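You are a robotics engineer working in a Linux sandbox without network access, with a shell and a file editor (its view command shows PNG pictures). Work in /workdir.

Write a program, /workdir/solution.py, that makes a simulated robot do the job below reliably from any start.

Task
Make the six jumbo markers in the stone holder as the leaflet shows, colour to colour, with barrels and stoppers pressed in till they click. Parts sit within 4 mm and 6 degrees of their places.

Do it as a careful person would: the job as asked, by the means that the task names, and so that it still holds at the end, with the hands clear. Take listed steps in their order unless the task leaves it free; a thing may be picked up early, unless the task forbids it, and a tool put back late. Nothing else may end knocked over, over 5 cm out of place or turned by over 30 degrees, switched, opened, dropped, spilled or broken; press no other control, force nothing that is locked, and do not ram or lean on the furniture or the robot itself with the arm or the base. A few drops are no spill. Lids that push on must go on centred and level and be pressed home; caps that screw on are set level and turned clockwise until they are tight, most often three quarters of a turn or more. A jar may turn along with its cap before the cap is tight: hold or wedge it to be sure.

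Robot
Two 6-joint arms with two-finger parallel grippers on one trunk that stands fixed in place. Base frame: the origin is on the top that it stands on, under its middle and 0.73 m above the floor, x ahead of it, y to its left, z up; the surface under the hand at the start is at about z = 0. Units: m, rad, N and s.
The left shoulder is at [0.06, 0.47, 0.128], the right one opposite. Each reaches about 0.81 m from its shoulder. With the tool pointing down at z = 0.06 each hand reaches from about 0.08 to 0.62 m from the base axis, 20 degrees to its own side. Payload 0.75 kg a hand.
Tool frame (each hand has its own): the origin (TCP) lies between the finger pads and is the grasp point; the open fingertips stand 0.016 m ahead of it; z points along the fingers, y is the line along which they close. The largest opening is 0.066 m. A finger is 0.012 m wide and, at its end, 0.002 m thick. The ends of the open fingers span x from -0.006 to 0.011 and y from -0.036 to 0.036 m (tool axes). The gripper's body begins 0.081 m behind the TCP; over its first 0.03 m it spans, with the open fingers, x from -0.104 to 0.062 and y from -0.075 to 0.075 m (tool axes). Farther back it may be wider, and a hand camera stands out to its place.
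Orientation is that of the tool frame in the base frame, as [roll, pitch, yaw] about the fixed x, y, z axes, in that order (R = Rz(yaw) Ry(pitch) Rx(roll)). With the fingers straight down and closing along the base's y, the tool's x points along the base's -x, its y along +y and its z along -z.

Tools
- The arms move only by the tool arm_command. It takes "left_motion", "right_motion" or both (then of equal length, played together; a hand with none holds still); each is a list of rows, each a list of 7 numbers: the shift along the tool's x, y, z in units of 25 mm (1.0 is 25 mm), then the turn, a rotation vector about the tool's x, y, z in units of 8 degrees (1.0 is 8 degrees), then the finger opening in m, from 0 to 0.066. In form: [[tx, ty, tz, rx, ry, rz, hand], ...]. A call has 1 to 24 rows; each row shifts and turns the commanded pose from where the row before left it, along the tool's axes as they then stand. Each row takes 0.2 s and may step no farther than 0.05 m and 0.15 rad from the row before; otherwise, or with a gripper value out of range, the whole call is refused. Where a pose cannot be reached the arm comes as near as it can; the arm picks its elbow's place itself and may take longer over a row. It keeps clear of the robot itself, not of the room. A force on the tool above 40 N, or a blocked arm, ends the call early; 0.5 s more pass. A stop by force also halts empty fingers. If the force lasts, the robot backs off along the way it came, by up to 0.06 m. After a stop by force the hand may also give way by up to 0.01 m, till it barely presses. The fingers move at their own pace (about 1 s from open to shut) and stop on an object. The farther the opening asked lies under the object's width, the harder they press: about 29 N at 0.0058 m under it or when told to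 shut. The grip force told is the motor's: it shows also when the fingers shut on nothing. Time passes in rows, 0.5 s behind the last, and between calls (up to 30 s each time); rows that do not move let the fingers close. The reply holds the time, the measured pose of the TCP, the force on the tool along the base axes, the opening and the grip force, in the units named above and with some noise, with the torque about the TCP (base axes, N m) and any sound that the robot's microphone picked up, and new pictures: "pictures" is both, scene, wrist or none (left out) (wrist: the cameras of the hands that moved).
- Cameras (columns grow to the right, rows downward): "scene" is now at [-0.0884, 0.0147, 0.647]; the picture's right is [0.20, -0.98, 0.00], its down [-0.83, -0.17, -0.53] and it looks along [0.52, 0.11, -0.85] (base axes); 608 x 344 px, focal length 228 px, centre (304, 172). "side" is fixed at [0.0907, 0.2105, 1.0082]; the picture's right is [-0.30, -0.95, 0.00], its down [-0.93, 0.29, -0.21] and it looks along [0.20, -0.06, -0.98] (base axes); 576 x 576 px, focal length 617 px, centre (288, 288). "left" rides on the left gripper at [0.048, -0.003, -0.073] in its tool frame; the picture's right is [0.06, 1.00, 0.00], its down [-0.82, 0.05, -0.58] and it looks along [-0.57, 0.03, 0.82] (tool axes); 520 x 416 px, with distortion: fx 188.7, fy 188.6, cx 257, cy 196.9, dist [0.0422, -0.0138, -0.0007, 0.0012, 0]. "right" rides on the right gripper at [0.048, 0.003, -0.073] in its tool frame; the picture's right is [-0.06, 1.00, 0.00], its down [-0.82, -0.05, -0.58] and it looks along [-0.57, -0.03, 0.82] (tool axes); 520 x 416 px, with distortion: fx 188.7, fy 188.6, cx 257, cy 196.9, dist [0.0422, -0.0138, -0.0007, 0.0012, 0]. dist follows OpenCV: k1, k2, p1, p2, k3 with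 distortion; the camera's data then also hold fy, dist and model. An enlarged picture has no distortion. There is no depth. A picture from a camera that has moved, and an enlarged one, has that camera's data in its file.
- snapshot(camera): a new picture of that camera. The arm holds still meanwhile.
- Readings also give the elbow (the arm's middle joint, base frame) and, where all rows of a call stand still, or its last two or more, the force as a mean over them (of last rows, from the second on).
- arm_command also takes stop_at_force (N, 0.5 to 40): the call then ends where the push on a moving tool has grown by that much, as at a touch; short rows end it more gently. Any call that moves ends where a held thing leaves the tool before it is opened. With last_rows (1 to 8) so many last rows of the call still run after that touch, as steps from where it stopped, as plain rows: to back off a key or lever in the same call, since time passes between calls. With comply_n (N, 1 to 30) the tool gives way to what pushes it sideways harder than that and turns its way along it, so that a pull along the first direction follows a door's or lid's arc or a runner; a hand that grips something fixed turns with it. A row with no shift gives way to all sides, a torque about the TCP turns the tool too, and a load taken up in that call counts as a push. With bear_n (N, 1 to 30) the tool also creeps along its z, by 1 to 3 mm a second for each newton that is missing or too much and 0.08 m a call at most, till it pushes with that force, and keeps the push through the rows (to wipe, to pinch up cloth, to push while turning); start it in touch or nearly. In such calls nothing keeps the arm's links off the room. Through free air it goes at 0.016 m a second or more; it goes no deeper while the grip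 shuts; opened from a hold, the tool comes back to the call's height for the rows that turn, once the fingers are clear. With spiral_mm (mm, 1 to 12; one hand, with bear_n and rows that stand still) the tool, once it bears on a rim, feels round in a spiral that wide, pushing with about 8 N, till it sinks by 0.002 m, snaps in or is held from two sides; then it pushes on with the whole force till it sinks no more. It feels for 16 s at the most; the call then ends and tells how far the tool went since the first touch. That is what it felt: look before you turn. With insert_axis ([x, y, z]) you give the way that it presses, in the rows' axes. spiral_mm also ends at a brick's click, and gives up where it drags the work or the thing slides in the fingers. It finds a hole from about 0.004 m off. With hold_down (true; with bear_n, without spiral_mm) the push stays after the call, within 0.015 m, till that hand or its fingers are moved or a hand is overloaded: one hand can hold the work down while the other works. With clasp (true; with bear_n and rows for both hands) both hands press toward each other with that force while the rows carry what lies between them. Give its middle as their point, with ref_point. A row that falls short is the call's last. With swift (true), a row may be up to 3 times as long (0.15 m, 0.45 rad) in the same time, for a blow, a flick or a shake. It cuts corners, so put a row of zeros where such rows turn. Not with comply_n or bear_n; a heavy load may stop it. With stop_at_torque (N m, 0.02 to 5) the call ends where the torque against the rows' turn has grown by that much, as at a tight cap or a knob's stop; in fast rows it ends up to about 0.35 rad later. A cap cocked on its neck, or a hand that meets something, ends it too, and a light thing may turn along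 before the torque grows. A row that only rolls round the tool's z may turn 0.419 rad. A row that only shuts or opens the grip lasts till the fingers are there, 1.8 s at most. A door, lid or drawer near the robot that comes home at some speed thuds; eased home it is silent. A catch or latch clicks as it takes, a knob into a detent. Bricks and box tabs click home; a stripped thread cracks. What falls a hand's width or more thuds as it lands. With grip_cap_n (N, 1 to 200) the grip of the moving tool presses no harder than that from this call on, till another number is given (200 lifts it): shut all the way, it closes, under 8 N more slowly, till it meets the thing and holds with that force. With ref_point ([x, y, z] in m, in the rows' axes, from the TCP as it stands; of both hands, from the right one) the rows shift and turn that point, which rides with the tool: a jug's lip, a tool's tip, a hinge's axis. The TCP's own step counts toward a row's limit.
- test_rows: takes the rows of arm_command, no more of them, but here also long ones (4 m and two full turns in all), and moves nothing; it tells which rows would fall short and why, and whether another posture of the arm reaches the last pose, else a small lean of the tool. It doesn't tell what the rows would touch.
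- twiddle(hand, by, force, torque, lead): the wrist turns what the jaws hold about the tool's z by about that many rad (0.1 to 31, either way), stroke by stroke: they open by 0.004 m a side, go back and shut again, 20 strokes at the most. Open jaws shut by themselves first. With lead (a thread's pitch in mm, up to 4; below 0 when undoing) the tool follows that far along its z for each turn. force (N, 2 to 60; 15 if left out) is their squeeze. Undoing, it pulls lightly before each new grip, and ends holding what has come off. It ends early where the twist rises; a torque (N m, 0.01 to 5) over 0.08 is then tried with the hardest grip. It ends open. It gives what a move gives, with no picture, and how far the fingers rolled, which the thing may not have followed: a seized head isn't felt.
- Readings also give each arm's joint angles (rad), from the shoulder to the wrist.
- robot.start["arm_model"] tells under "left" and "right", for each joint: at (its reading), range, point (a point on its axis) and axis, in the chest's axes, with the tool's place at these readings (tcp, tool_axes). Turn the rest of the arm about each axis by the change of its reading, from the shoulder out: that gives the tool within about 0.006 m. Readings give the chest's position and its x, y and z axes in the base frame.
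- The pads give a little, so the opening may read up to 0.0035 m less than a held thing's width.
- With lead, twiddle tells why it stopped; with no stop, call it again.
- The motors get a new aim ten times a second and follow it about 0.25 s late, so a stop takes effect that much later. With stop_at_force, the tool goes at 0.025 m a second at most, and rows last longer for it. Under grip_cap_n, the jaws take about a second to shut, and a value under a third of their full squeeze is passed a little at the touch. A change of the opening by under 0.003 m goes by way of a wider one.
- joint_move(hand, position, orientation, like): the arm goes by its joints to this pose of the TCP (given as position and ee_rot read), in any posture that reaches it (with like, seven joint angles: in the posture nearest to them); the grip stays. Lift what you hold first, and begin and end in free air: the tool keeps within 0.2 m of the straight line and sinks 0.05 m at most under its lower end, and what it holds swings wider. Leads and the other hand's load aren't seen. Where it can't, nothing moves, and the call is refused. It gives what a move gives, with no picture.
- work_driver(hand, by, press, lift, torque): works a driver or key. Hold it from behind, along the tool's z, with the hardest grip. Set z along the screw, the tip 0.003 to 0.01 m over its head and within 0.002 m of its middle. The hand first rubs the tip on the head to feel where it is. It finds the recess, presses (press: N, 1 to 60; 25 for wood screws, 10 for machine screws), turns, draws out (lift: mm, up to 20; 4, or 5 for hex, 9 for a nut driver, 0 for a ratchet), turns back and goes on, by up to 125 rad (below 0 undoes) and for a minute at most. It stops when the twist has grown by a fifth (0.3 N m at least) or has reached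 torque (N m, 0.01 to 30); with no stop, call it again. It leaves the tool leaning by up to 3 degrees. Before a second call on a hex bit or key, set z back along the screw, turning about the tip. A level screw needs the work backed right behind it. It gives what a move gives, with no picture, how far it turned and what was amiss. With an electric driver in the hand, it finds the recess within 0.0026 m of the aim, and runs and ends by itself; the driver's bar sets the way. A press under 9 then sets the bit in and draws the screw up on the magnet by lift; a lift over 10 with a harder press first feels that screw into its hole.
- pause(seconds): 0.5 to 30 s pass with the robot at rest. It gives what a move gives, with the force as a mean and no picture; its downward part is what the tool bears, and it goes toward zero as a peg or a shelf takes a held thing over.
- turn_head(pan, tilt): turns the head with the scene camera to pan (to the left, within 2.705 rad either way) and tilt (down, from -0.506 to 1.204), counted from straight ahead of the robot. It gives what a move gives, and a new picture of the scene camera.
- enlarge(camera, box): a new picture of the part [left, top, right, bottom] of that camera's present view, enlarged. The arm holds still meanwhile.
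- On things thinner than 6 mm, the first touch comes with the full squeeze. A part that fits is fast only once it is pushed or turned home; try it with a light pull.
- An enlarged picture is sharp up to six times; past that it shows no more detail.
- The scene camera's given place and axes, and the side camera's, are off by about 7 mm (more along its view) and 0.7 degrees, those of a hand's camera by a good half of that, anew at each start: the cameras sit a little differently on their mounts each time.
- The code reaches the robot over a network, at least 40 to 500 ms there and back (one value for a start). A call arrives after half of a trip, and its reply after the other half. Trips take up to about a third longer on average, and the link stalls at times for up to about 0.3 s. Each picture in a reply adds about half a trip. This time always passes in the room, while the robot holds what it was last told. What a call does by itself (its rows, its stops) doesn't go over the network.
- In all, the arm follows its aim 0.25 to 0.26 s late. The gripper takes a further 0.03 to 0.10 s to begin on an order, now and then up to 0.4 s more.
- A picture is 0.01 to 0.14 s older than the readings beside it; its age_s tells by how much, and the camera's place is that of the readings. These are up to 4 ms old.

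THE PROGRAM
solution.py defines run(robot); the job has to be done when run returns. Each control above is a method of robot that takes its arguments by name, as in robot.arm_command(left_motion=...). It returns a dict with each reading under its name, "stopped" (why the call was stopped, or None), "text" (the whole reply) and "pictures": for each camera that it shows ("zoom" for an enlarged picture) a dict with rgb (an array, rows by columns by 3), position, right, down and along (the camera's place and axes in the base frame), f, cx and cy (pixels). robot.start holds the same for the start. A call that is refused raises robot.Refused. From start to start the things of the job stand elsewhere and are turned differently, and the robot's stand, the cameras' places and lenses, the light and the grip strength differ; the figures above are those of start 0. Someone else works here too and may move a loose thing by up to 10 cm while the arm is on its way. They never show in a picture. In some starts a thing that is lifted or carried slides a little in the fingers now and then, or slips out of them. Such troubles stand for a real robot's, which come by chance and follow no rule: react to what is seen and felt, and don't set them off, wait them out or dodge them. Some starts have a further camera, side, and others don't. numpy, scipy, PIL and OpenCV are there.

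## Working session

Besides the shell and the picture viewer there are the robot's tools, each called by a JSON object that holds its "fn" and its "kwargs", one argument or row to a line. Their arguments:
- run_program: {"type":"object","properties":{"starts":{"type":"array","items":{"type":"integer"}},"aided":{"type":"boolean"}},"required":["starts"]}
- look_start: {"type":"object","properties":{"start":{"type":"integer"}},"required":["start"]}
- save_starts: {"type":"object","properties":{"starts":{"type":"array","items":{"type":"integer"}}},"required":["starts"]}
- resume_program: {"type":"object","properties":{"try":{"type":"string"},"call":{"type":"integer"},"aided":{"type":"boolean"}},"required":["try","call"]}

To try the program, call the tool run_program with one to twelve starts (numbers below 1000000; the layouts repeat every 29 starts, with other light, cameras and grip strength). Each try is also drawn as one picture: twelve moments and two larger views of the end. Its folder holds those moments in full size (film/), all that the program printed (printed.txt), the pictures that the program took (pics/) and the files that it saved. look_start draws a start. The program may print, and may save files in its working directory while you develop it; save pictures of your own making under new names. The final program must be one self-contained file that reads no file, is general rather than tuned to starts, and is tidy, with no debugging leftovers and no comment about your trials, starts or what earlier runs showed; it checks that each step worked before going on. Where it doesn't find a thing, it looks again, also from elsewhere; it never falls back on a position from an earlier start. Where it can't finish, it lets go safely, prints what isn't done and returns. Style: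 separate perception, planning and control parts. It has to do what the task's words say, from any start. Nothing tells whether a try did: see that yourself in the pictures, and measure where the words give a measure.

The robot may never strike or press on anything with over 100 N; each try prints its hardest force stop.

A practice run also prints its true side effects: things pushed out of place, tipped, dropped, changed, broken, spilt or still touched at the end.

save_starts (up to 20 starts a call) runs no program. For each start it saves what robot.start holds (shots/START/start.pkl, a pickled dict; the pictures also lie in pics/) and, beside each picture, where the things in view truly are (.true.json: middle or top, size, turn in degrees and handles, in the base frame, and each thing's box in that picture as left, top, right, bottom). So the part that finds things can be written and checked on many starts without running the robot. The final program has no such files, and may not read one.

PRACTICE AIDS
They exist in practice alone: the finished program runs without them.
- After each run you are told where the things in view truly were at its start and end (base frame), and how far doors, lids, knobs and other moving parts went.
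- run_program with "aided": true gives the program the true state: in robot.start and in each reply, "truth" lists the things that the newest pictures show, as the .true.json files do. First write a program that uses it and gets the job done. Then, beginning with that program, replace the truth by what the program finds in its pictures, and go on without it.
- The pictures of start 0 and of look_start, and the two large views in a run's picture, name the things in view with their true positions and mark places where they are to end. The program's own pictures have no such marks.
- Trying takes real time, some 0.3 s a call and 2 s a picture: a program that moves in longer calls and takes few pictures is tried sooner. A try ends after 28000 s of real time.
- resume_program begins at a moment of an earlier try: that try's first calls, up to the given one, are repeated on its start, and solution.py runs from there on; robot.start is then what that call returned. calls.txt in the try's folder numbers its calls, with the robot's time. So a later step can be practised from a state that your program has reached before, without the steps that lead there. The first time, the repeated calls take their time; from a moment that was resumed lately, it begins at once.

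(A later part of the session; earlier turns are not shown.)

```bash
cd /workdir && cat src/d1_survey.py src/d2_eye.py
```

```text
# ======================================================================================
# Perception: finding things anywhere in a picture
# ======================================================================================

WORK_AREA = np.array([(0.0, 0.35, 0.0), (0.0, -0.35, 0.0), (0.56, -0.42, 0.0), (0.56, 0.4, 0.0),
                      (0.45, 0.56, 0.14), (0.12, 0.56, 0.14)])
CELL = 0.0035
SIZE_TELLS = 0.2  # up to this distance, a part's size in the picture tells how far off it is
TABLE = np.stack(np.meshgrid(np.arange(-0.02, 0.66, CELL), np.arange(-0.55, 0.62, CELL), 0.0, indexing="ij"), -1)[:, :, 0]
HOLE = Shape("hole", 0.0, 0.0074, (Piece(((0.0074, 0.0), (0.0074, -0.0001)), DARK),))


def sharpened(robot, camera, reply, area):
    """A sharp picture of an area in a camera's present view, put together from four enlargements."""
    wide = View(reply["pictures"][camera])
    corners, frame = wide.pixels(wide.stated, area), np.array([wide.width, wide.height])
    size = frame * min(0.5, (np.ptp(corners, axis=0) / frame).max() / 2)
    origin = np.clip((corners.min(0) + corners.max(0)) / 2 - size, 0, frame - 2 * size)
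    tiles = [[robot.enlarge(camera=camera, box=np.r_[origin + size * (i, j), origin + size * (i + 1, j + 1)].tolist())
              ["pictures"]["zoom"] for i in range(2)] for j in range(2)]
    return View(dict(tiles[0][0], rgb=np.vstack([np.hstack([tile["rgb"] for tile in row]) for row in tiles])))


def overviews(robot):
    """Pictures of the table, each taken when it is asked for: from the head, from the side, and to the left and right."""
    yield sharpened(robot, "scene", robot.turn_head(pan=0.1, tilt=1.0), WORK_AREA)
    if "side" in robot.start["pictures"]:
        yield sharpened(robot, "side", robot.snapshot(camera="side"), WORK_AREA)
    for pan in (0.6, -0.5):
        yield sharpened(robot, "scene", robot.turn_head(pan=pan, tilt=1.0), WORK_AREA @ turn(pan * UP).T)


class Survey:
    """Brings the world up to date with one picture, taken from a known camera pose."""

    def __init__(self, world, view, camera):
        self.world, self.view, self.camera = world, view, camera

    def update(self, blocks, held):
        """Find these blocks and the parts that are neither fitted nor held; return the blocks that do not show.

        What is hidden keeps its pose.
        """
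        world = self.world
        parts = [part for part in world.parts.values() if not part.fitted and part not in held]
        missed = [world.holder] if world.holder in blocks and not self.find_holder() else []
        missed += [rack for shape, rack in world.racks.items() if rack in blocks and not self.find_rack(
            shape, [part for part in parts if part.shape is shape and (part.block is rack or not part.local)])]
        if world.leaflet is None:
            world.leaflet = self.find_leaflet()
        world.bare_spots = self.find_bare_spots()
        for part in parts:
            if not part.block and world.racks.get(part.shape) not in missed:
                part.put(self.find_loose(part) or part.local)
        return missed

    def at_height(self, point, height):
        """The point on the same line of sight at another height."""
        eye = self.camera.p
        return eye + (point - eye) * (height - eye[2]) / (point[2] - eye[2])

    def likeness(self, shape, top, spots):
        """For each paint and spot: how well a part standing there, with its top at that height, fits the picture."""
        outline = Outline(part_strokes(Part(shape, 0), Pose(), np.array([0.4, 0.0, 0.6]), 800.0))
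        outline = outline[(outline.points[:, 2] > -0.05) & (outline.kinds == (DARK if shape is HOLE else 0))]
        outline = outline[::max(1, len(outline) // 16)]
        toward = unit((self.camera.p - spots) * LEVEL)
        across = np.cross(UP, toward)
        score = 0.0
        for sign in (1, -1):
            for x, y, z in outline.points - sign * 0.0025 * outline.outward:
                pixels = self.view.pixels(self.camera, spots * LEVEL + x * toward + y * across + (top + z) * UP)
                score += sign * self.view.lookup(self.view.paints, pixels, slice(None)) * self.view.inside(pixels)
        return score / len(outline)

    # ---------------------------------------------------------------- holder and racks

    def search_block(self, block, maps):
        """The three poses in which a block's holes collect the most from these maps, one over the table for each hole."""
        best, yaws = np.full(TABLE.shape[:2], -np.inf), np.zeros(TABLE.shape[:2])
        for yaw in np.radians(np.arange(0, 360, 2.5)):
            steps = np.rint(block.holes @ turn(yaw * UP)[:2, :2].T / CELL).astype(int)
            total = sum(np.roll(layer, -step, (0, 1)) for layer, step in zip(maps, steps))
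            yaws, best = np.where(total > best, yaw, yaws), np.maximum(total, best)
        if block.pose:
            best[norm(TABLE - block.pose.p, axis=-1) > 0.16] = -np.inf
        for other in self.world.blocks():
            if other is not block and other.size[1] > block.size[1]:  # a small rack's holes also match a large one's
                best[other.covers(TABLE)] = -np.inf
        poses = []
        for _ in range(3):
            cell = np.unravel_index(best.argmax(), best.shape)
            poses.append(on_table(*TABLE[cell][:2], yaws[cell]))
            best[norm(TABLE - TABLE[cell], axis=-1) < 0.015] = -np.inf
        return poses

    def fit_block(self, block, pose):
        """Set a block down near this pose where its outline fits best; return the share of it that fits."""
        block.pose = pose
        things = self.world.with_parts(block)
        middle = pose.p + UP * np.mean([block.size[2]] + [part.local.p[2] for part in things[1:]])
        fit = fit_camera(self.view, self.camera, lambda camera: world_outline(self.view, camera, self.world, things),
                         (0.01, 0.01, 0.01, 0.01, 0.01, 0.05), (6, 4, 3, 2), middle)
        moved = self.camera @ fit.camera.inverse()
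        block.pose = on_table(*self.at_height(moved(middle), middle[2])[:2], (moved @ pose).yaw)
        note("  block", block.name, block.pose.p, fit.count(), round(fit.share(), 2), len(things) - 1)  # DEV
        return fit.share() if fit.count() > 40 else 0.0

    def find_holder(self):
        holder, before = self.world.holder, self.world.holder.pose
        if before and self.fit_block(holder, before) > 0.65:
            return True
        maps = self.likeness(CAP, FITTED_TOP[CAP], TABLE)[:6]
        for part in self.world.with_parts(holder)[1:]:
            if part.fitted and part.shape is not CAP:
                maps[part.colour] += self.likeness(part.shape, FITTED_TOP[part.shape], TABLE)[part.colour]
        found = self.fit_block(holder, self.search_block(holder, maps)[0]) > 0.4
        holder.pose = holder.pose if found else before
        return found

    def fill_rack(self, shape, parts, pose):
        """See which of these parts stand in which holes of their rack if it has this pose, and fit it."""
        rack = self.world.racks[shape]
        spots = pose(np.c_[rack.holes, np.zeros(len(rack.holes))]) + lattice((0.004, 0.002), (0.004, 0.002), (0, 1))[:, None]
        likeness = self.likeness(shape, RACKED_TOP[shape], spots).max(1)[[part.colour for part in parts]]
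        for part in parts:
            part.put(None)
        for row, hole in zip(*linear_sum_assignment(-likeness)):
            if likeness[row, hole] > 0.4:
                parts[row].stand_in(rack, hole, RACKED_TOP[shape])
        return self.fit_block(rack, pose)

    def find_rack(self, shape, parts):
        rack = self.world.racks[shape]
        before = rack.pose
        if before and self.fill_rack(shape, parts, before) > 0.65:
            return True
        layer = 0.7 * self.likeness(HOLE, rack.size[2], TABLE)[DARK]
        if parts:
            layer = np.maximum(layer, self.likeness(shape, RACKED_TOP[shape], TABLE)[[p.colour for p in parts]].max(0))
        pose = max(self.search_block(rack, [layer] * len(rack.holes)), key=lambda pose: self.fill_rack(shape, parts, pose))
        found = self.fill_rack(shape, parts, pose) > 0.4
        if not found:
            rack.pose = before
            for part in parts:
                part.put(None)
        return found

    # ---------------------------------------------------------------- loose parts

    def seeds(self, part, area):
        """Spots of the table or of a block's top where the part's paint shows and nothing known explains it."""
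        cells = TABLE + part.shape.radius * UP
        pixels = self.view.pixels(self.camera, cells)
        paint = self.view.lookup(self.view.paints, pixels, part.colour) * self.view.shows(self.camera, cells)
        painted = paint > 0.2
        for other in self.world.located():
            if other is not part:
                swell = 0.004 if other.colour == part.colour else 0.001
                paint[painted] *= ~hidden(cells[painted], self.camera.p, solids_of([other]), swell=swell)
        blobs = cv2.blur(paint, (3, 3)) - cv2.blur(paint, (13, 13))
        blobs[~area] = 0
        for _ in range(4):
            if blobs.max() < 0.3:
                break
            point = cells.reshape(-1, 3)[blobs.argmax()]
            blobs[norm(cells - point, axis=-1) < 0.025] = 0
            yield point * LEVEL
            for block in self.world.blocks():
                for height in {block.size[2], block.rim}:
                    above = self.at_height(point, point[2] + height)
                    if block.covers(above):
                        yield above - point[2] * UP

    def guesses(self, part, spot):
        """The few ways of standing or lying near a spot that suit the part's paint best."""
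        shape, scored = part.shape, []
        for axis in (*level_directions(24), *{BARREL: [-UP], CORE: [UP], STOPPER: [UP, -UP]}[shape]):
            pose = resting(shape, spot, axis)
            shifts = lattice((0.01, 0.002), (0.01, 0.002), (shape.length / 2, 0.002)) @ pose.R.T
            outline = part_outline(self.view, self.camera, part, pose)
            shift, score = best_shift(self.view, self.camera, outline, shifts[abs(shifts[:, 2]) < 0.001], 0.0015)
            scored.append((score + abs(axis[2]), pose.shifted(shift)))
        return [pose for _, pose in sorted(scored, key=lambda entry: -entry[0])[:6]]

    def try_pose(self, part, pose):
        """Fit a loose part from this pose on: the fit's merit and the pose."""
        view, camera = self.view, self.camera
        height = pose(part.shape.tip / 2)[2]
        shifts = lattice((0.0028, 0.0007), (0.0028, 0.0007), (0.0, 1.0)) @ attitude(pose.p - camera.p).T
        pose = pose.shifted(best_shift(view, camera, part_outline(view, camera, part, pose), shifts, 0.0008)[0])
        fitted, fit = fit_part(view, camera, part, pose, (0.005, 0.005, 0.005, 0.01, 0.01, 0.2), pose(part.shape.tip / 2),
                               lambda outline: visible(view, camera, self.world, outline, part))
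        seen = len(fit.outline) / max(len(part_outline(view, camera, part, fitted)), 1)
        usual = 0.0 if part.fallen else np.interp(pose.axis[2], (-1, 0, 1), (-0.2, 0.0, 0.1))
        nib = min(0.1, 0.01 * (fit.matched & (fit.outline.kinds == PALE)).sum()) * (part.shape is BARREL)  # tells its ends apart
        middle = fitted(part.shape.tip / 2)
        note("   loose", part.name, pose.p * 1000, pose.axis, fit.count(), round(fit.share(), 2), round(seen, 2), (middle[2] - height) * 1000)  # DEV
        if norm(middle - camera.p) > SIZE_TELLS:
            fitted = fitted.shifted(self.at_height(middle, height) - middle)
        return (fit.share() * min(1.0, 0.4 + seen) + usual + nib - 2 * abs(middle[2] - height)) * (fit.count() >= 12), fitted

    def find_loose(self, part, near=None):
        """The pose of a part that stands or lies about, or None. Unless it is sought near a spot, its doubted places count less."""
        area = ~self.world.behind_leaflet(TABLE)
        if near is not None:
            area &= norm((TABLE - near) * LEVEL, axis=-1) < 0.13
        tries = [self.try_pose(part, pose) for spot in self.seeds(part, area) for pose in self.guesses(part, spot)]
        if near is None:
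            tries = [(merit - 0.2 * sum(norm(pose(part.shape.tip / 2) - spot) < 0.025 for spot in part.not_at), pose)
                     for merit, pose in tries]
        merit, pose = max(tries, key=lambda entry: entry[0], default=(0.0, None))
        note("  found", part.name, round(merit, 2), sorted([round(float(t[0]), 2) for t in tries])[::-1][:8])  # DEV
        return pose if merit > 0.6 else None

    # ---------------------------------------------------------------- surroundings

    def find_leaflet(self):
        """The ends of the foot of the leaflet, a large white sheet that stands behind the work."""
        pixels = self.view.pixels(self.camera, TABLE)
        saturation, value = (self.view.lookup(image, pixels) for image in (self.view.saturation, self.view.value))
        shown = self.view.inside(pixels)
        white = shown & (saturation < 0.6 * np.median(saturation[shown])) & (value > 0.85 * np.median(value[shown]))
        white &= (TABLE[..., 0] > 0.25) & (abs(TABLE[..., 1]) < 0.5)
        if self.world.holder.pose:
            white &= ~self.world.holder.covers(TABLE, 0.03)
        white = cv2.morphologyEx(white.astype(np.uint8), cv2.MORPH_CLOSE, np.ones((3, 3)))
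        _, labels, stats, _ = cv2.connectedComponentsWithStats(cv2.morphologyEx(white, cv2.MORPH_OPEN, np.ones((5, 5))))
        if len(stats) < 2 or stats[1:, cv2.CC_STAT_AREA].max() * CELL ** 2 < 0.01:
            return None
        sheet = labels == 1 + stats[1:, cv2.CC_STAT_AREA].argmax()
        rim = cv2.convexHull(TABLE[sheet][:, :2].astype(np.float32))[:, 0].astype(float)
        sides = np.roll(rim, -1, 0) - rim
        foot = unit(sides[np.argmax(-sides[:, 1])])
        back = np.array([-foot[1], foot[0]])
        low = rim[rim @ back < (rim @ back).min() + 0.03] @ foot
        return np.array([np.r_[(rim @ back).min() * back + end * foot, 0.0] for end in (low.min(), low.max())])

    def find_bare_spots(self):
        """Spots in front of the robot round which the picture shows nothing but the table's own colour."""
        pixels = self.view.pixels(self.camera, TABLE)
        colour = self.view.lookup(self.view.smooth, pixels)
        tint = colour / (colour.sum(-1, keepdims=True) + 1e-3)
        shown = self.view.inside(pixels)
        plain = shown & (norm(tint - np.median(tint[shown], axis=0), axis=-1) < 0.06)
        bare = cv2.erode(plain.astype(np.uint8), np.ones((21, 21)))
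        return TABLE[::7, ::7][bare[::7, ::7] > 0]


# ======================================================================================
# Perception: a hand's camera
# ======================================================================================

class Eye:
    """Takes a hand's pictures and knows where its camera sits in the grip's frame."""

    def __init__(self, robot, side):
        self.robot, self.side, self.mount = robot, side, None

    def enlarged(self, zoom, top=0.0):
        raw = self.robot.start["pictures"][self.side]
        height, width = np.array(raw["rgb"].shape[:2]) / zoom
        box = [raw["cx"] - width / 2, top * height, raw["cx"] + width / 2, (top + 1) * height]
        return View(self.robot.enlarge(camera=self.side, box=[float(x) for x in box])["pictures"]["zoom"])

    def calibrate(self, grip, opening):
        """Find the camera's place from the open fingertips; return whether they showed clearly."""
        view = self.enlarged(2.2, 0.4)
        fit = fit_mount(view, grip.inverse() @ view.stated, opening)
        self.mount = fit.camera
        shown_fit("mount", view, fit, self.mount.p * 1000)  # DEV
        return fit.share() > 0.75

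    def look(self, world, grip, opening, zoom=1.8):
        view = self.enlarged(zoom)
        mask_fingers(view, self.mount, opening)
        return CloseLook(world, view, self.mount, grip)


class CloseLook:
    """What one picture from a hand's camera tells about the hand, the part in it and the things before it."""

    def __init__(self, world, view, mount, grip):
        self.world, self.view, self.mount = world, view, mount
        self.camera = grip @ mount
        self.held = []      # the shape in the fingers, with its pose in the grip's frame
        self.located = 0.0  # how surely a block has told where the camera is, from 0 to 1

    @property
    def grip(self):
        return self.camera @ self.mount.inverse()

    def hiding(self, camera):
        return [(shape, camera @ self.mount.inverse() @ in_hand) for shape, in_hand in self.held]

    def block_outline(self, block, camera, but=None):
        things = [thing for thing in self.world.with_parts(block) if thing is not but]
        return world_outline(self.view, camera, self.world, things, self.hiding(camera))

    def locate(self, block, span, but=None):
        """Find the camera's true pose from a block that is within span of where it should show."""
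        def outline_from(camera):
            return self.block_outline(block, camera, but)

        def plausible(fit):
            jump = self.grip.inverse() @ fit.camera @ self.mount.inverse()
            return norm(jump.p) < span + 0.003 and norm(rotvec_of(jump.R)) < 0.05 + 5 * span

        shifts = lattice((span, span / 12), (span, span / 12), (span / 2, span / 6))
        shift, _ = best_shift(self.view, self.camera, outline_from(self.camera), shifts)
        fits = [fit_camera(self.view, start, outline_from, (span / 2, span), (12, 8, 5, 3, 2, 2),
                           prior=self.camera, play=block.leaning)
                for start in [self.camera] + [self.camera.shifted(-shift)] * bool(norm(shift) > 0.002)]
        fit = max(fits, key=lambda fit: fit.worth() - 1000 * (not plausible(fit)))
        shown_fit("locate " + block.name, self.view, fit, (fit.camera.p - self.camera.p) * 1000, np.degrees(rotvec_of(fit.camera.R @ self.camera.R.T)), int(plausible(fit)))  # DEV
        if plausible(fit) and fit.share() > 0.45 and fit.count() > 20 + 750 * span:
            self.camera, self.located = fit.camera, min(fit.count() / 200, 1.0)
        return self.located > 0

    def should_show(self, block):
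        return len(self.block_outline(block, self.camera)) > 120

    def fit_near(self, part, pose, span, slack, foot=None):
        """Fit a part whose top is within span of this pose's. With a foot, it stands in a hole and leans about that point."""
        def shown(outline):
            return visible(self.view, self.camera, self.world, outline, part, self.hiding(self.camera))

        outline = part_outline(self.view, self.camera, part, pose)
        outline = outline[shown(outline) & (outline.points[:, 2] > pose.p[2] - 0.03)]
        shift, _ = best_shift(self.view, self.camera, outline, lattice((span, 0.001), (span, 0.001), (0.002, 0.002)), 0.0015)
        if foot is None:
            pivot, moved = pose(part.shape.tip / 2), pose.shifted(shift)
        else:
            pivot, moved = foot, pose.turned(turn_onto(pose.p - foot, pose.p + shift - foot), foot)
        fits = [fit_part(self.view, self.camera, part, start, slack, pivot, shown) for start in (pose, moved)]
        return max(fits, key=lambda entry: entry[1].count())

    def fit_standing(self, part, pose, span):
        if part.hole is None:
            return self.fit_near(part, pose, span, (0.003, 0.003, 0.002, 0.01, 0.01, 0.1))
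        foot = part.block.hole(part.hole, part.block.rim - FOOT)
        return self.fit_near(part, pose, span, (0.0006, 0.0006, 0.0002, 0.02, 0.02, 0.001), foot)

    def measure(self, part, span, least_share=0.45):
        """The true pose of a part that is within span of where it is thought to be, or None if it does not show there."""
        found, fit = self.fit_standing(part, part.pose, span)
        shown_fit("measure " + part.name, self.view, fit, (found.p - part.pose.p) * 1000, found.axis)  # DEV
        return found if fit.share() > least_share and fit.count() > 20 else None

    def shows_bore(self, host):
        """Whether nothing stands out of a cap or barrel."""
        _, fit = self.fit_standing(host, host.pose, 0.004)
        rim = fit.matched[fit.outline.kinds == DARK]
        note("  bore", host.name, rim.sum(), len(rim))  # DEV
        return rim.sum() > 0.6 * len(rim) + 2

    def measure_held(self, part, in_hand, settled):
        """A held part's pose in the grip's frame, or None if it does not show.

        It may have slid or swung between the pads, and a stopper may have stood on its head. The last pose only
        gives way to a clearly better one, the more so once it is settled: right over its hole, the part is hard
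        to tell from what it goes into.
        """
        view, mount = self.view, self.mount

        def shown(outline):
            lost = against_own_paint(self.camera.p, outline.moved(self.grip), self.world.located(), 0.001)
            return view.shows(mount, outline.points) & ~(lost & settled)

        def fitted(pose, slack=(0.003, 0.001, 0.003, 0.01, 0.03 if part.shape is STOPPER else 0.06, 0.01)):
            return fit_part(view, mount, part, pose, slack, PINCH, shown)

        def worth(pose, fit):
            between_pads = norm(np.cross(pose.p - PINCH, pose.axis)) < part.shape.radius + 0.002
            return fit.worth() - 25 * norm(np.cross(pose.axis, in_hand.axis)) - 1000 * (not between_pads)

        def swung(angle):
            pose = in_hand.turned(turn([0.0, angle, 0.0]), PINCH)
            outline = part_outline(view, mount, part, pose)
            along = np.column_stack([np.cross([0.0, 1.0, 0.0], pose.axis), [0.0, 1.0, 0.0], pose.axis])
            shifts = lattice((0.006, 0.001), (0.0, 1.0), (0.016, 0.001)) @ along.T
            shift, score = best_shift(view, mount, outline[shown(outline)], shifts, 0.001)
            return score, pose.shifted(shift)

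        pose, fit = fitted(in_hand, (1e-5, 1e-4)) if settled else fitted(in_hand)
        shown_fit("held kept " + part.name, view, fit, pose.p * 1000, np.degrees(slant_of(pose)), pose(part.shape.tip) * 1000)  # DEV
        if fit.share() < (0.55 if settled else 0.85):
            bands = list(np.radians(np.arange(-50, 55, 3)).reshape(7, -1))
            bands += [np.radians(np.arange(165, 196, 5))] * (part.shape is STOPPER and not settled)
            tries = [fitted(max(map(swung, band), key=lambda entry: entry[0])[1]) for band in bands]
            moved, moved_fit = fitted(max(tries, key=lambda entry: worth(*entry))[0])
            shown_fit("held moved " + part.name, view, moved_fit, moved.p * 1000, np.degrees(slant_of(moved)), moved(part.shape.tip) * 1000)  # DEV
            if worth(moved, moved_fit) > worth(pose, fit) + 6:
                pose, fit = moved, moved_fit
        if fit.merit() < 0.35:
            return None
        self.held = [(part.shape, pose)]
        silhouette = cv2.convexHull(view.pixels(mount, fit.outline.points).astype(np.int32))
        cv2.fillConvexPoly(view.paints[part.colour], silhouette, 0.0)  # so that it is not taken for its cap or barrel
        return pose

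    def shows_core(self, barrel):
        """Whether a barrel holds its core: the core's top is lighter than the wall above it, an empty bore darker."""
        pose = self.measure(barrel, 0.004) or barrel.pose
        eye, mouth = pose.inverse()(self.camera.p), lattice((0.0056, 0.0004), (0.0056, 0.0004), (0.0, 1.0))
        mouth = mouth[norm(mouth, axis=1) < 0.0056]
        off_axis = norm((mouth + (mouth - eye) * (FITTED_TOP[BARREL] - FITTED_TOP[CORE]) / eye[2]) * LEVEL, axis=1)
        light = self.view.lookup(self.view.value, self.view.pixels(self.camera, pose(mouth)))
        top, wall = light[off_axis < 0.0055], light[(off_axis > 0.0072) & (off_axis < 0.0105)]
        note("  core?", len(top), len(wall), np.median(top) / np.median(wall))  # DEV
        return min(len(top), len(wall)) > 10 and bool(np.median(top) > 0.9 * np.median(wall))

    def search_seats(self, part, seats):
        """The pose of a part that stands in one of these seats, perhaps high and leaning, with its block and hole."""
        def fitted(seat, depth):
            mouth = seat.pose(part.shape.tip + seat.depth * UP)
            pose = seat.pose.shifted((seat.depth - depth) * seat.pose.axis)
            slack = (0.0006, 0.0006, 0.002, 0.1, 0.1, 0.001)
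            return (*self.fit_near(part, pose, 0.15 * part.shape.length, slack, mouth), seat)

        pose, fit, seat = max((fitted(seat, depth) for seat in seats for depth in np.arange(seat.depth, 0.0, -0.003)),
                              key=lambda entry: entry[1].merit())
        shown_fit("in seat " + part.name, self.view, fit, (pose.p - seat.pose.p) * 1000, pose.axis, seat.hole)  # DEV
        return (pose, seat.block, seat.hole) if fit.merit() > 0.6 else (None, None, None)

    def search(self, part, near=None):
        return Survey(self.world, self.view, self.camera).find_loose(part, near)
```

```bash
cd /workdir && cat src/e_plan.py
```

```text
# ======================================================================================
# Planning: the arm, the grasp and the way
# ======================================================================================

UPPER_ARM, FOREARM, WRIST_TO_TCP = 0.306, 0.300, 0.200
REACH = 0.590               # of the wrist from the shoulder, a little short of the stretched arm
WRIST_PITCH = (0.32, 2.08)  # clear of the straight wrist and of the joint's stop
WRIST_ROLL = 2.6
LENS = np.array([0.046, 0.0, -0.074])
HOVER = 0.035               # the gap at which a hand first looks at what it is to take or enter
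SPINS = turn(np.radians(np.arange(0, 360, 10))[:, None] * UP)
SLANTS = np.radians([-140, -125, -110, -90, -70, -55, -30, -15, 0, 10, 18, 26, 34, 42, 49, 55, 61, 75, 90, 110, 125, 140])
BEST_SLANT = {BARREL: 0.35, CORE: 0.55, STOPPER: 0.5}
RELAY_COST = 3.0            # of setting a part down and taking it again
LEEWAY = 0.003              # how far off its middle a loose part may be gripped, to keep the fingers off its neighbour


class Linkage:
    """An arm's geometry, and how its grip truly lies from where the readings put the TCP.

    A posture is the arm's heading, the slopes of upper arm and forearm and the wrist's roll, pitch and roll.
    """

    def __init__(self, shoulder):
        self.shoulder = shoulder
        self.offset, self.grip_in_tool = np.zeros(3), Pose((0.0029, 0.0, 0.0008))
        self.sightings = []  # each a sensitivity and the error that was seen, scaled by how sure that is

    def grip(self, tool):
        return (tool @ self.grip_in_tool).shifted(self.offset)

    def tool(self, grip):
        return grip.shifted(-self.offset) @ self.grip_in_tool.inverse()

    def sensitivity(self, grip):
        """How the grip shifts and turns with likely errors of the joints, of the world's frame and of its own origin."""
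        _, (elbow,), (wrist,) = self.frames(self.postures(grip[None])[0])
        across, forearm = unit(np.cross(UP, wrist - self.shoulder)), unit(wrist - elbow)
        hinges = [(self.shoulder, 0.01 * UP), (self.shoulder, 0.01 * across), (elbow, 0.01 * across),
                  (wrist, 0.04 * forearm), (wrist, 0.04 * unit(np.cross(forearm, grip.axis))), (wrist, 0.05 * grip.axis)]
        hinges += [(MIDDLE, 0.01 * axis) for axis in np.eye(3)]
        return np.transpose([np.r_[np.cross(axis, grip.p - point), axis] for point, axis in hinges]
                            + [np.r_[shift, 0, 0, 0] for shift in (*0.01 * np.eye(3), *0.003 * grip.R.T)])

    def correct(self, tool, grip, weight):
        """Take in that the grip was seen at this pose while the readings gave that tool pose."""
        self.grip_in_tool.R = tool.R.T @ grip.R
        self.offset = grip.p - tool(self.grip_in_tool.p)
        error = np.r_[self.offset, rotvec_of(grip.R @ tool.R.T)]
        self.sightings.append(np.c_[self.sensitivity(grip), error] * weight / np.repeat([[0.0015], [0.007]], 3, axis=0))

    def expect(self, grip):
        """Take on the error that the sightings so far foretell near this grip pose."""
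        if self.sightings:
            rows = np.vstack(self.sightings[-40:])
            ways, seen = rows[:, :-1], rows[:, -1]
            error = self.sensitivity(grip) @ np.linalg.solve(ways.T @ ways + np.eye(ways.shape[1]), ways.T @ seen)
            self.offset, self.grip_in_tool.R = error[:3], turn(grip.R.T @ error[3:])

    @staticmethod
    def forearm_frames(heading, slope):
        return Rotation.from_euler("ZY", np.c_[heading, np.pi / 2 - slope])

    def postures(self, grips):
        """The nearest postures within the arm's limits, and the strain in each (infinite where it falls short)."""
        tools = self.tool(grips)
        x, y, height = (tools.p - WRIST_TO_TCP * tools.axis - self.shoulder).T
        wanted = norm([x, y, height], axis=0)
        span = np.clip(wanted, 0.16, REACH)
        slope, heading = np.arcsin(np.clip(height / span, -1, 1)), np.arctan2(y, x)
        upper = slope + np.arccos((UPPER_ARM ** 2 + span ** 2 - FOREARM ** 2) / (2 * UPPER_ARM * span))
        fore = slope - np.arccos((FOREARM ** 2 + span ** 2 - UPPER_ARM ** 2) / (2 * FOREARM * span))
        wrist = self.forearm_frames(heading, fore).as_matrix().swapaxes(1, 2) @ tools.R
        roll, spin = np.arctan2(wrist[:, 1, 2], wrist[:, 0, 2]), np.arctan2(wrist[:, 2, 1], -wrist[:, 2, 0])
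        pitch = np.arccos(np.clip(wrist[:, 2, 2], -1, 1))
        allowed = np.clip(pitch, *WRIST_PITCH)
        strain = (1.5 * excess(span, 0.49, REACH) + excess(pitch, 0.7, WRIST_PITCH[0]) + excess(pitch, 1.85, WRIST_PITCH[1])
                  + excess(np.hypot(x, y), 0.14, 0.07) + 0.2 * roll ** 2 + 0.1 * spin ** 2)
        short = (span != wanted) | (pitch != allowed) | (abs(roll) > 2.0) | (abs(spin) > WRIST_ROLL) | (abs(heading) > 2.0)
        return np.c_[heading, upper, fore, roll, allowed, spin], np.where(short, np.inf, strain)

    def frames(self, postures):
        """The grip's pose, the elbow and the wrist in each posture."""
        heading, upper, fore = postures.T[:3]
        forearm = self.forearm_frames(heading, fore)
        elbow = self.shoulder + UPPER_ARM * self.forearm_frames(heading, upper).apply(UP)
        wrist = elbow + FOREARM * forearm.apply(UP)
        R = (forearm * Rotation.from_euler("ZYZ", postures[:, 3:])).as_matrix()
        return self.grip(Pose(wrist + WRIST_TO_TCP * R[..., 2], R)), elbow, wrist


def excess(value, harmless, limit):
    """A cost that grows from 0 at a harmless value to 1 at the limit."""
    return np.maximum((value - harmless) / (limit - harmless), 0.0) ** 2


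def gripper_hull(*openings):
    """Points on the gripper in the grip's frame, each with the room that it needs as a fourth column."""
    points = []
    for back in (0.0, 0.006, 0.012, 0.02, 0.028, 0.038, 0.048, 0.06, 0.075):
        grown = min(back, 0.06)
        half, thickness = max(0.006, 0.005 + 0.38 * grown), 0.002 + 0.43 * grown
        points += [(x, side * (opening / 2 + y), TIP - back, 0.0015 + 0.08 * back) for side in (-1, 1)
                   for opening in openings for x in np.linspace(-half, half, 3) for y in (0.0, thickness)]
    for box in (((-0.021, 0.021), (-0.075, 0.075), (-0.098, -0.073)),    # the fingers' rail
                ((0.038, 0.061), (-0.012, 0.012), (-0.095, -0.072)),     # the hand's camera
                ((-0.107, -0.06), (-0.025, 0.025), (-0.115, -0.092)),    # the bracket opposite
                ((-0.125, -0.04), (-0.025, 0.025), (-0.14, -0.12))):
        xs, ys, zs = (np.linspace(low, high, 1 + int(np.ceil((high - low) / 0.025))) for low, high in box)
        points += [(x, y, z, 0.009) for x in xs for y in ys for z in zs]
    return np.array(points + [(0.0, 0.0, z, 0.048) for z in (-0.14, -0.17, -0.2)])


def part_hull(shape, pose):
    heights = np.arange(0.005, shape.length, 0.008)
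    return np.c_[pose(-heights[:, None] * UP), np.full(len(heights), shape.radius)]


class Obstacles:
    """All that an arm must keep clear of, as boxes with their upright edges rounded."""

    def __init__(self, world, linkages, but=()):
        self.solids = []
        for part in world.located():
            if part not in but:
                radius, length = part.shape.radius, part.shape.length
                self.add(part.pose @ Pose(-length / 2 * UP), (radius, radius, length / 2), radius)
        for block in world.blocks():
            self.add(block.pose @ Pose(block.size[2] / 2 * UP), np.array(block.size) / 2, 0.0)
        self.add(Pose((-0.1, 0.0, 0.66)), (0.1, 0.1, 0.09), 0.1)   # the head
        self.add(Pose((-0.07, 0.0, 0.0)), (0.115, 0.045, 0.7), 0.045)  # its pole, which leans back
        self.add(Pose(), (0.07, 0.07, 0.03), 0.07)                 # the pole's foot
        for linkage in linkages:
            self.add(Pose(linkage.shoulder * LEVEL), (0.075, 0.075, 0.16), 0.075)
            self.add(Pose(linkage.shoulder * LEVEL), (0.105, 0.105, 0.02), 0.105)
        if world.leaflet is not None:
            left, right = world.leaflet
            back = unit(np.cross(left - right, UP))
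            sheet = Pose((left + right) / 2, attitude(np.cos(0.4) * UP + np.sin(0.4) * back))
            self.add(sheet @ Pose((0.1, 0.0, 0.1)), (0.1, norm(left - right) / 2 + 0.01, 0.2), 0.0)

    def add(self, pose, half, rounding):
        self.solids.append((pose, np.array(half) - rounding * LEVEL, rounding))

    def distance(self, points, most=0.1):
        """How far each point is from the nearest solid, up to most."""
        flat = points.reshape(-1, 3)
        nearest = np.full(len(flat), most)
        x, y, z = (np.ascontiguousarray(c) for c in flat.T)
        for pose, half, rounding in self.solids:
            low, high = (pose.p + sign * (abs(pose.R) @ half + rounding + most) for sign in (-1, 1))
            near = np.flatnonzero((x > low[0]) & (x < high[0]) & (y > low[1]) & (y < high[1]) & (z < high[2]))
            a, b, c = (abs((flat[near] - pose.p) @ pose.R) - half).T
            side = np.hypot(np.maximum(a, 0), np.maximum(b, 0)) + np.minimum(np.maximum(a, b), 0) - rounding
            gap = np.hypot(np.maximum(side, 0), np.maximum(c, 0)) + np.minimum(np.maximum(side, c), 0)
            nearest[near] = np.minimum(nearest[near], gap)
        return nearest.reshape(points.shape[:-1])

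    def clearance(self, linkage, postures, hull):
        """The least room to spare round the hand and the forearm in each posture."""
        grips, elbow, wrist = linkage.frames(postures)
        hand = hull[:, :3] @ grips.R.swapaxes(1, 2) + grips.p[:, None]
        forearm = wrist[:, None] + np.linspace(0.1, 1, 7)[:, None] * (elbow - wrist)[:, None]
        return np.minimum((np.minimum(self.distance(hand, 0.085), hand[..., 2] + 0.004) - hull[:, 3]).min(1),
                          self.distance(forearm).min(1) - 0.055)


def working_opening(shape):
    return 2 * shape.radius + 0.015


def holds(shape):
    """The ways to hold a part, as its poses in the grip's frame: each depth of pinch with each slant."""
    R = np.tile(turn((np.pi + SLANTS)[:, None] * [0.0, 1.0, 0.0]), (len(shape.pinches), 1, 1))
    return Pose(PINCH + np.repeat(shape.pinches, len(SLANTS))[:, None] * R[..., 2], R)


def slant_of(in_hand):
    """The angle between the fingers and the part's axis; above 0, its tip lies on the camera's side."""
    return np.arctan2(-in_hand.axis[..., 0], -in_hand.axis[..., 2])


def pinch_of(in_hand):
    return ((in_hand.p - PINCH) * in_hand.axis).sum(-1)


def clearing_lift(shape, pose, in_hand):
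    """How far the hand must rise from gripping a part till the fingertips are clear of it."""
    return 0.006 + pinch_of(in_hand) * max(pose.axis[2], 0.0) + shape.radius * norm(pose.axis[:2])


def least_room(part):
    """The room that a grip must leave. The more often a part could not be had, the more of the margin is given up."""
    return -0.001 * min(1 + len(part.not_at), 4)


@dataclass
class Move:
    """A plan to take a part with one arm and set it into a seat."""
    cost: float
    side: str
    grip: Pose
    seat: Seat


class Planner:
    def __init__(self, world, linkages):
        self.world, self.linkages = world, linkages

    def obstacles(self, *but):
        return Obstacles(self.world, self.linkages.values(), but)

    def best_grips(self, side, part, pose, in_hand, rise, host=None, shunned=(), asides=(0.0,)):
        """For each way of holding a part at this pose: the cost of the best grip pose, and that pose.

        The hand has to be able to come straight down from rise above, and to see the part on the way.
        It may keep aside by any of these distances along its x. Grips like the shunned ones cost more.
        """
        linkage, obstacles, count = self.linkages[side], self.obstacles(part, host), len(in_hand.p)
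        spun = Pose(np.tile(pose.p, (len(SPINS), 1)), attitude(pose.axis) @ SPINS)
        ways, spins = np.divmod(np.arange(count * len(SPINS)), len(SPINS))
        grips, rises = spun[spins] @ in_hand[ways].inverse(), (rise + np.zeros(count))[ways, None] * UP
        cost = np.where((grips.axis[:, 2] < -0.42) & (abs(grips.R[:, 2, 1]) < 0.15), 0.0, np.inf)
        lever = abs(pinch_of(in_hand) - part.shape.length / 2) * norm(pose.axis[:2])  # its weight would turn it in the pads
        cost += 3.0 * excess(lever, 0.03, 0.05)[ways]
        for other in shunned:
            cost += 2.0 * np.exp(-(norm(grips.R - other.R, axis=(1, 2)) / 0.6) ** 2)
        hull = gripper_hull(2 * part.shape.radius, working_opening(part.shape))
        for share, weight in ((0.0, 1.0), (1.0, 0.3), (0.5, 0.0)):
            live = np.flatnonzero(np.isfinite(cost))
            if not len(live):
                break
            postures, strain = linkage.postures(grips[live].shifted(share * rises[live]))
            fine = np.isfinite(strain)
            room = np.full(len(live), -1.0)
            if fine.any():
                room[fine] = np.max([obstacles.clearance(linkage, postures[fine], hull + (aside, 0, 0, 0)) - abs(aside) / 4
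                                     for aside in asides], axis=0)
            cramp = 1.5 * excess(room, 0.01, 0.0) + excess(room, 0.001, 0.0)
            cost[live] += np.where(room < least_room(part), np.inf, weight * np.where(fine, strain, 0) + cramp)
        live = np.flatnonzero(np.isfinite(cost))
        watched = host.pose.p - 0.008 * UP if host else grips[live](PINCH)
        sight = watched + np.linspace(0.1, 0.8, 12)[:, None, None] * (grips[live](LENS) + rises[live] / 2 - watched)
        cost[live] += 2.0 * (obstacles.distance(sight, 0.01).min(0) < 0.003)
        best = cost.reshape(count, -1).argmin(1) + np.arange(count) * len(SPINS)
        return cost[best], grips[best]

    def setting_grips(self, side, part, seat, in_hand, shunned=()):
        """Like best_grips, for setting a part into a seat. The camera has to see its tip and the hole."""
        cost, grips = self.best_grips(side, part, seat.pose, in_hand, seat.depth + HOVER, seat.host, shunned)
        slant, sight = slant_of(in_hand), in_hand(part.shape.tip - HOVER * UP) - LENS
        cost = cost + excess(abs(slant), 0.3, 0.0)
        if seat.depth:
            cost = (cost + ((slant - BEST_SLANT[part.shape]) / 0.4) ** 2 + 6 * excess(slant, 0.3, 0.0)
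                    + 4 * excess(np.arctan2(sight[:, 0], sight[:, 2]), 0.1, 0.18)
                    + 0.6 * np.searchsorted((0.025, 0.06), pinch_of(in_hand)))
        return np.where(cost < 30.0, cost, np.inf), grips

    def free_spots(self, part):
        """A few bare spots of the table with room for a part, between the arms if possible."""
        spots = self.world.bare_spots
        spots = spots[self.obstacles(part).distance(spots, 0.2) > 0.045 + part.shape.length / 2]
        spots = spots[np.argsort(norm(spots - MIDDLE, axis=1))]
        chosen = []
        for spot in spots:
            if len(chosen) < 8 and all(norm(spot - other) > 0.07 for other in chosen):
                chosen.append(spot)
        return chosen

    def interim_seats(self, part):
        """Places to set a part down on the way: first those where it stands, then those where it lies."""
        spots = self.free_spots(part)
        upright = [Seat(resting(STOPPER, spot, axis)) for axis in (UP, -UP) for spot in spots if part.shape is STOPPER]
        lying = [Seat(resting(part.shape, spot, axis)) for spot in spots for axis in level_directions(8)]
        return self.world.rack_seats(part) + upright, lying

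    def plan(self, part):
        """The best move that brings a part into its marker, or to where the next move can; None if there is none."""
        sides, final, ways = list(self.linkages), self.world.final_seat(part), holds(part.shape)
        rise = clearing_lift(part.shape, part.pose, ways) + HOVER
        host = final.host if part.block is final.block else None
        asides = (0.0,) if part.block else (0.0, LEEWAY, -LEEWAY)
        shunned = {side: [move.grip for move in part.failed_moves if move.side == side] for side in sides}
        taking = {side: self.best_grips(side, part, part.pose, ways, rise, host, shunned[side], asides) for side in sides}
        fitting = {side: self.setting_grips(side, part, final, ways)[0] for side in sides}

        def move_to(seat, setting, further):
            total = np.array([taking[side][0] + setting[side] for side in sides])
            arm, way = np.unravel_index(total.argmin(), total.shape)
            return Move(total.min() + further, sides[arm], taking[sides[arm]][1][way], seat)

        best = move_to(final, fitting, 0.0)
        least = min(taking[side][0].min() for side in sides) + min(fitting[side].min() for side in sides) + RELAY_COST
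        for seats in self.interim_seats(part):
            for seat in seats:
                if best.cost <= least + 1.0:
                    break
                setting = {side: self.setting_grips(side, part, seat, ways)[0] for side in sides}
                further = min((setting[side] + fitting[side]).min() for side in sides) + RELAY_COST
                best = min(best, move_to(seat, setting, further), key=lambda move: move.cost)
            least += 3.0
        return best if np.isfinite(best.cost) else None

    def eased(self, side, part, grip):
        """A grip on a loose part, shifted and turned a little where that gives the fingers more room; and that room."""
        linkage, steps = self.linkages[side], lattice((1.0, 0.5), (1.0, 0.5))
        turned = Pose(R=turn(0.1 * steps[:, :1] * UP) @ grip.R)
        grips = turned.shifted(grip(PINCH) - turned(PINCH) + LEEWAY * steps[:, 1:] * grip.R[:, 0])
        postures, strain = linkage.postures(grips)
        hull = gripper_hull(2 * part.shape.radius, working_opening(part.shape))
        room = np.where(np.isfinite(strain), self.obstacles(part).clearance(linkage, postures, hull), -1.0)
        best = np.argmax(np.minimum(room, 0.005) - 0.0005 * norm(steps, axis=1))
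        note("  eased", steps[best], room[best] * 1000, room[len(room) // 2] * 1000)  # DEV
        return grips[best], room[best]

    def plan_held(self, side, part, in_hand, seats, shunned=()):
        """The best move into one of these seats for a part as it is held, or None."""
        options = [(*self.setting_grips(side, part, seat, in_hand[None], shunned), seat) for seat in seats]
        return min((Move(cost[0], side, grips[0], seat) for cost, grips, seat in options if np.isfinite(cost[0])),
                   key=lambda move: move.cost, default=None)

    def pointing_at(self, side, spot, distance, tilt):
        """The grip pose that points at a spot from this far, tilted away from the arm's shoulder."""
        outward = unit((spot - self.linkages[side].shoulder) * LEVEL)
        axis = np.sin(tilt) * outward - np.cos(tilt) * UP
        return Pose(spot - distance * axis, attitude(axis))

    def nearer_side(self, spot):
        return min(self.linkages, key=lambda side: norm(spot - self.linkages[side].shoulder))

    def search_spots(self, part):
        """Spots from which to look over the whole table: first one arm's and the nearest to where a part was."""
        first = self.nearer_side(part.last_seen)
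        spots = lattice((0.18, 0.18), (0.54, 0.18), (0.0, 1.0)) + (0.22, 0.0, 0.0)
        spots = [spot for spot in spots if all(norm((spot - arm.shoulder) * LEVEL) > 0.17 for arm in self.linkages.values())]
        return sorted([part.last_seen * LEVEL] + spots,
                      key=lambda spot: norm(spot - part.last_seen) + (self.nearer_side(spot) != first))

    def vantage(self, side, grip, hull):
        """A pose not far back along the fingers that has plenty of room all round."""
        linkage, distances = self.linkages[side], np.arange(0.015, 0.3, 0.02)
        postures, _ = linkage.postures(grip.shifted(-distances[:, None] * grip.axis))
        room = self.obstacles().clearance(linkage, postures, hull)
        return linkage.frames(postures)[0][np.argmax(np.minimum(room, 0.03) - 0.05 * distances)]

    def route(self, side, start, goal, hull):
        """The grip's poses along the lowest clear way from start to goal, in three legs: up, across and down."""
        linkage, obstacles, best = self.linkages[side], self.obstacles(), None
        for extra in np.arange(0.0, 0.2, 0.025):
            height = max(start.p[2], goal.p[2]) + extra
            up, down = (linkage.postures(end.shifted(np.linspace(
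                0.0, height - end.p[2], 2 + int((height - end.p[2]) / 0.03))[:, None] * UP))[0] for end in (start, goal))
            legs = [up, np.linspace(up[-1], down[-1], 2 + int(abs(up[-1] - down[-1]).max() / 0.07)), down[::-1]]
            postures = np.vstack(legs)
            places = linkage.frames(postures)[0].p
            aside = np.minimum(*(norm((places - end.p) * LEVEL, axis=1) for end in (start, goal)))
            spare = obstacles.clearance(linkage, postures, hull) - np.minimum(aside, 0.025)
            spare = spare[aside > 0.002].min(initial=0.0)
            if best is None or spare > best[0] + 0.002:
                best = spare, legs
            if spare >= 0.0:
                break
        return [linkage.frames(leg)[0] for leg in best[1] if abs(leg[-1] - leg[0]).max() > 0.003]
```

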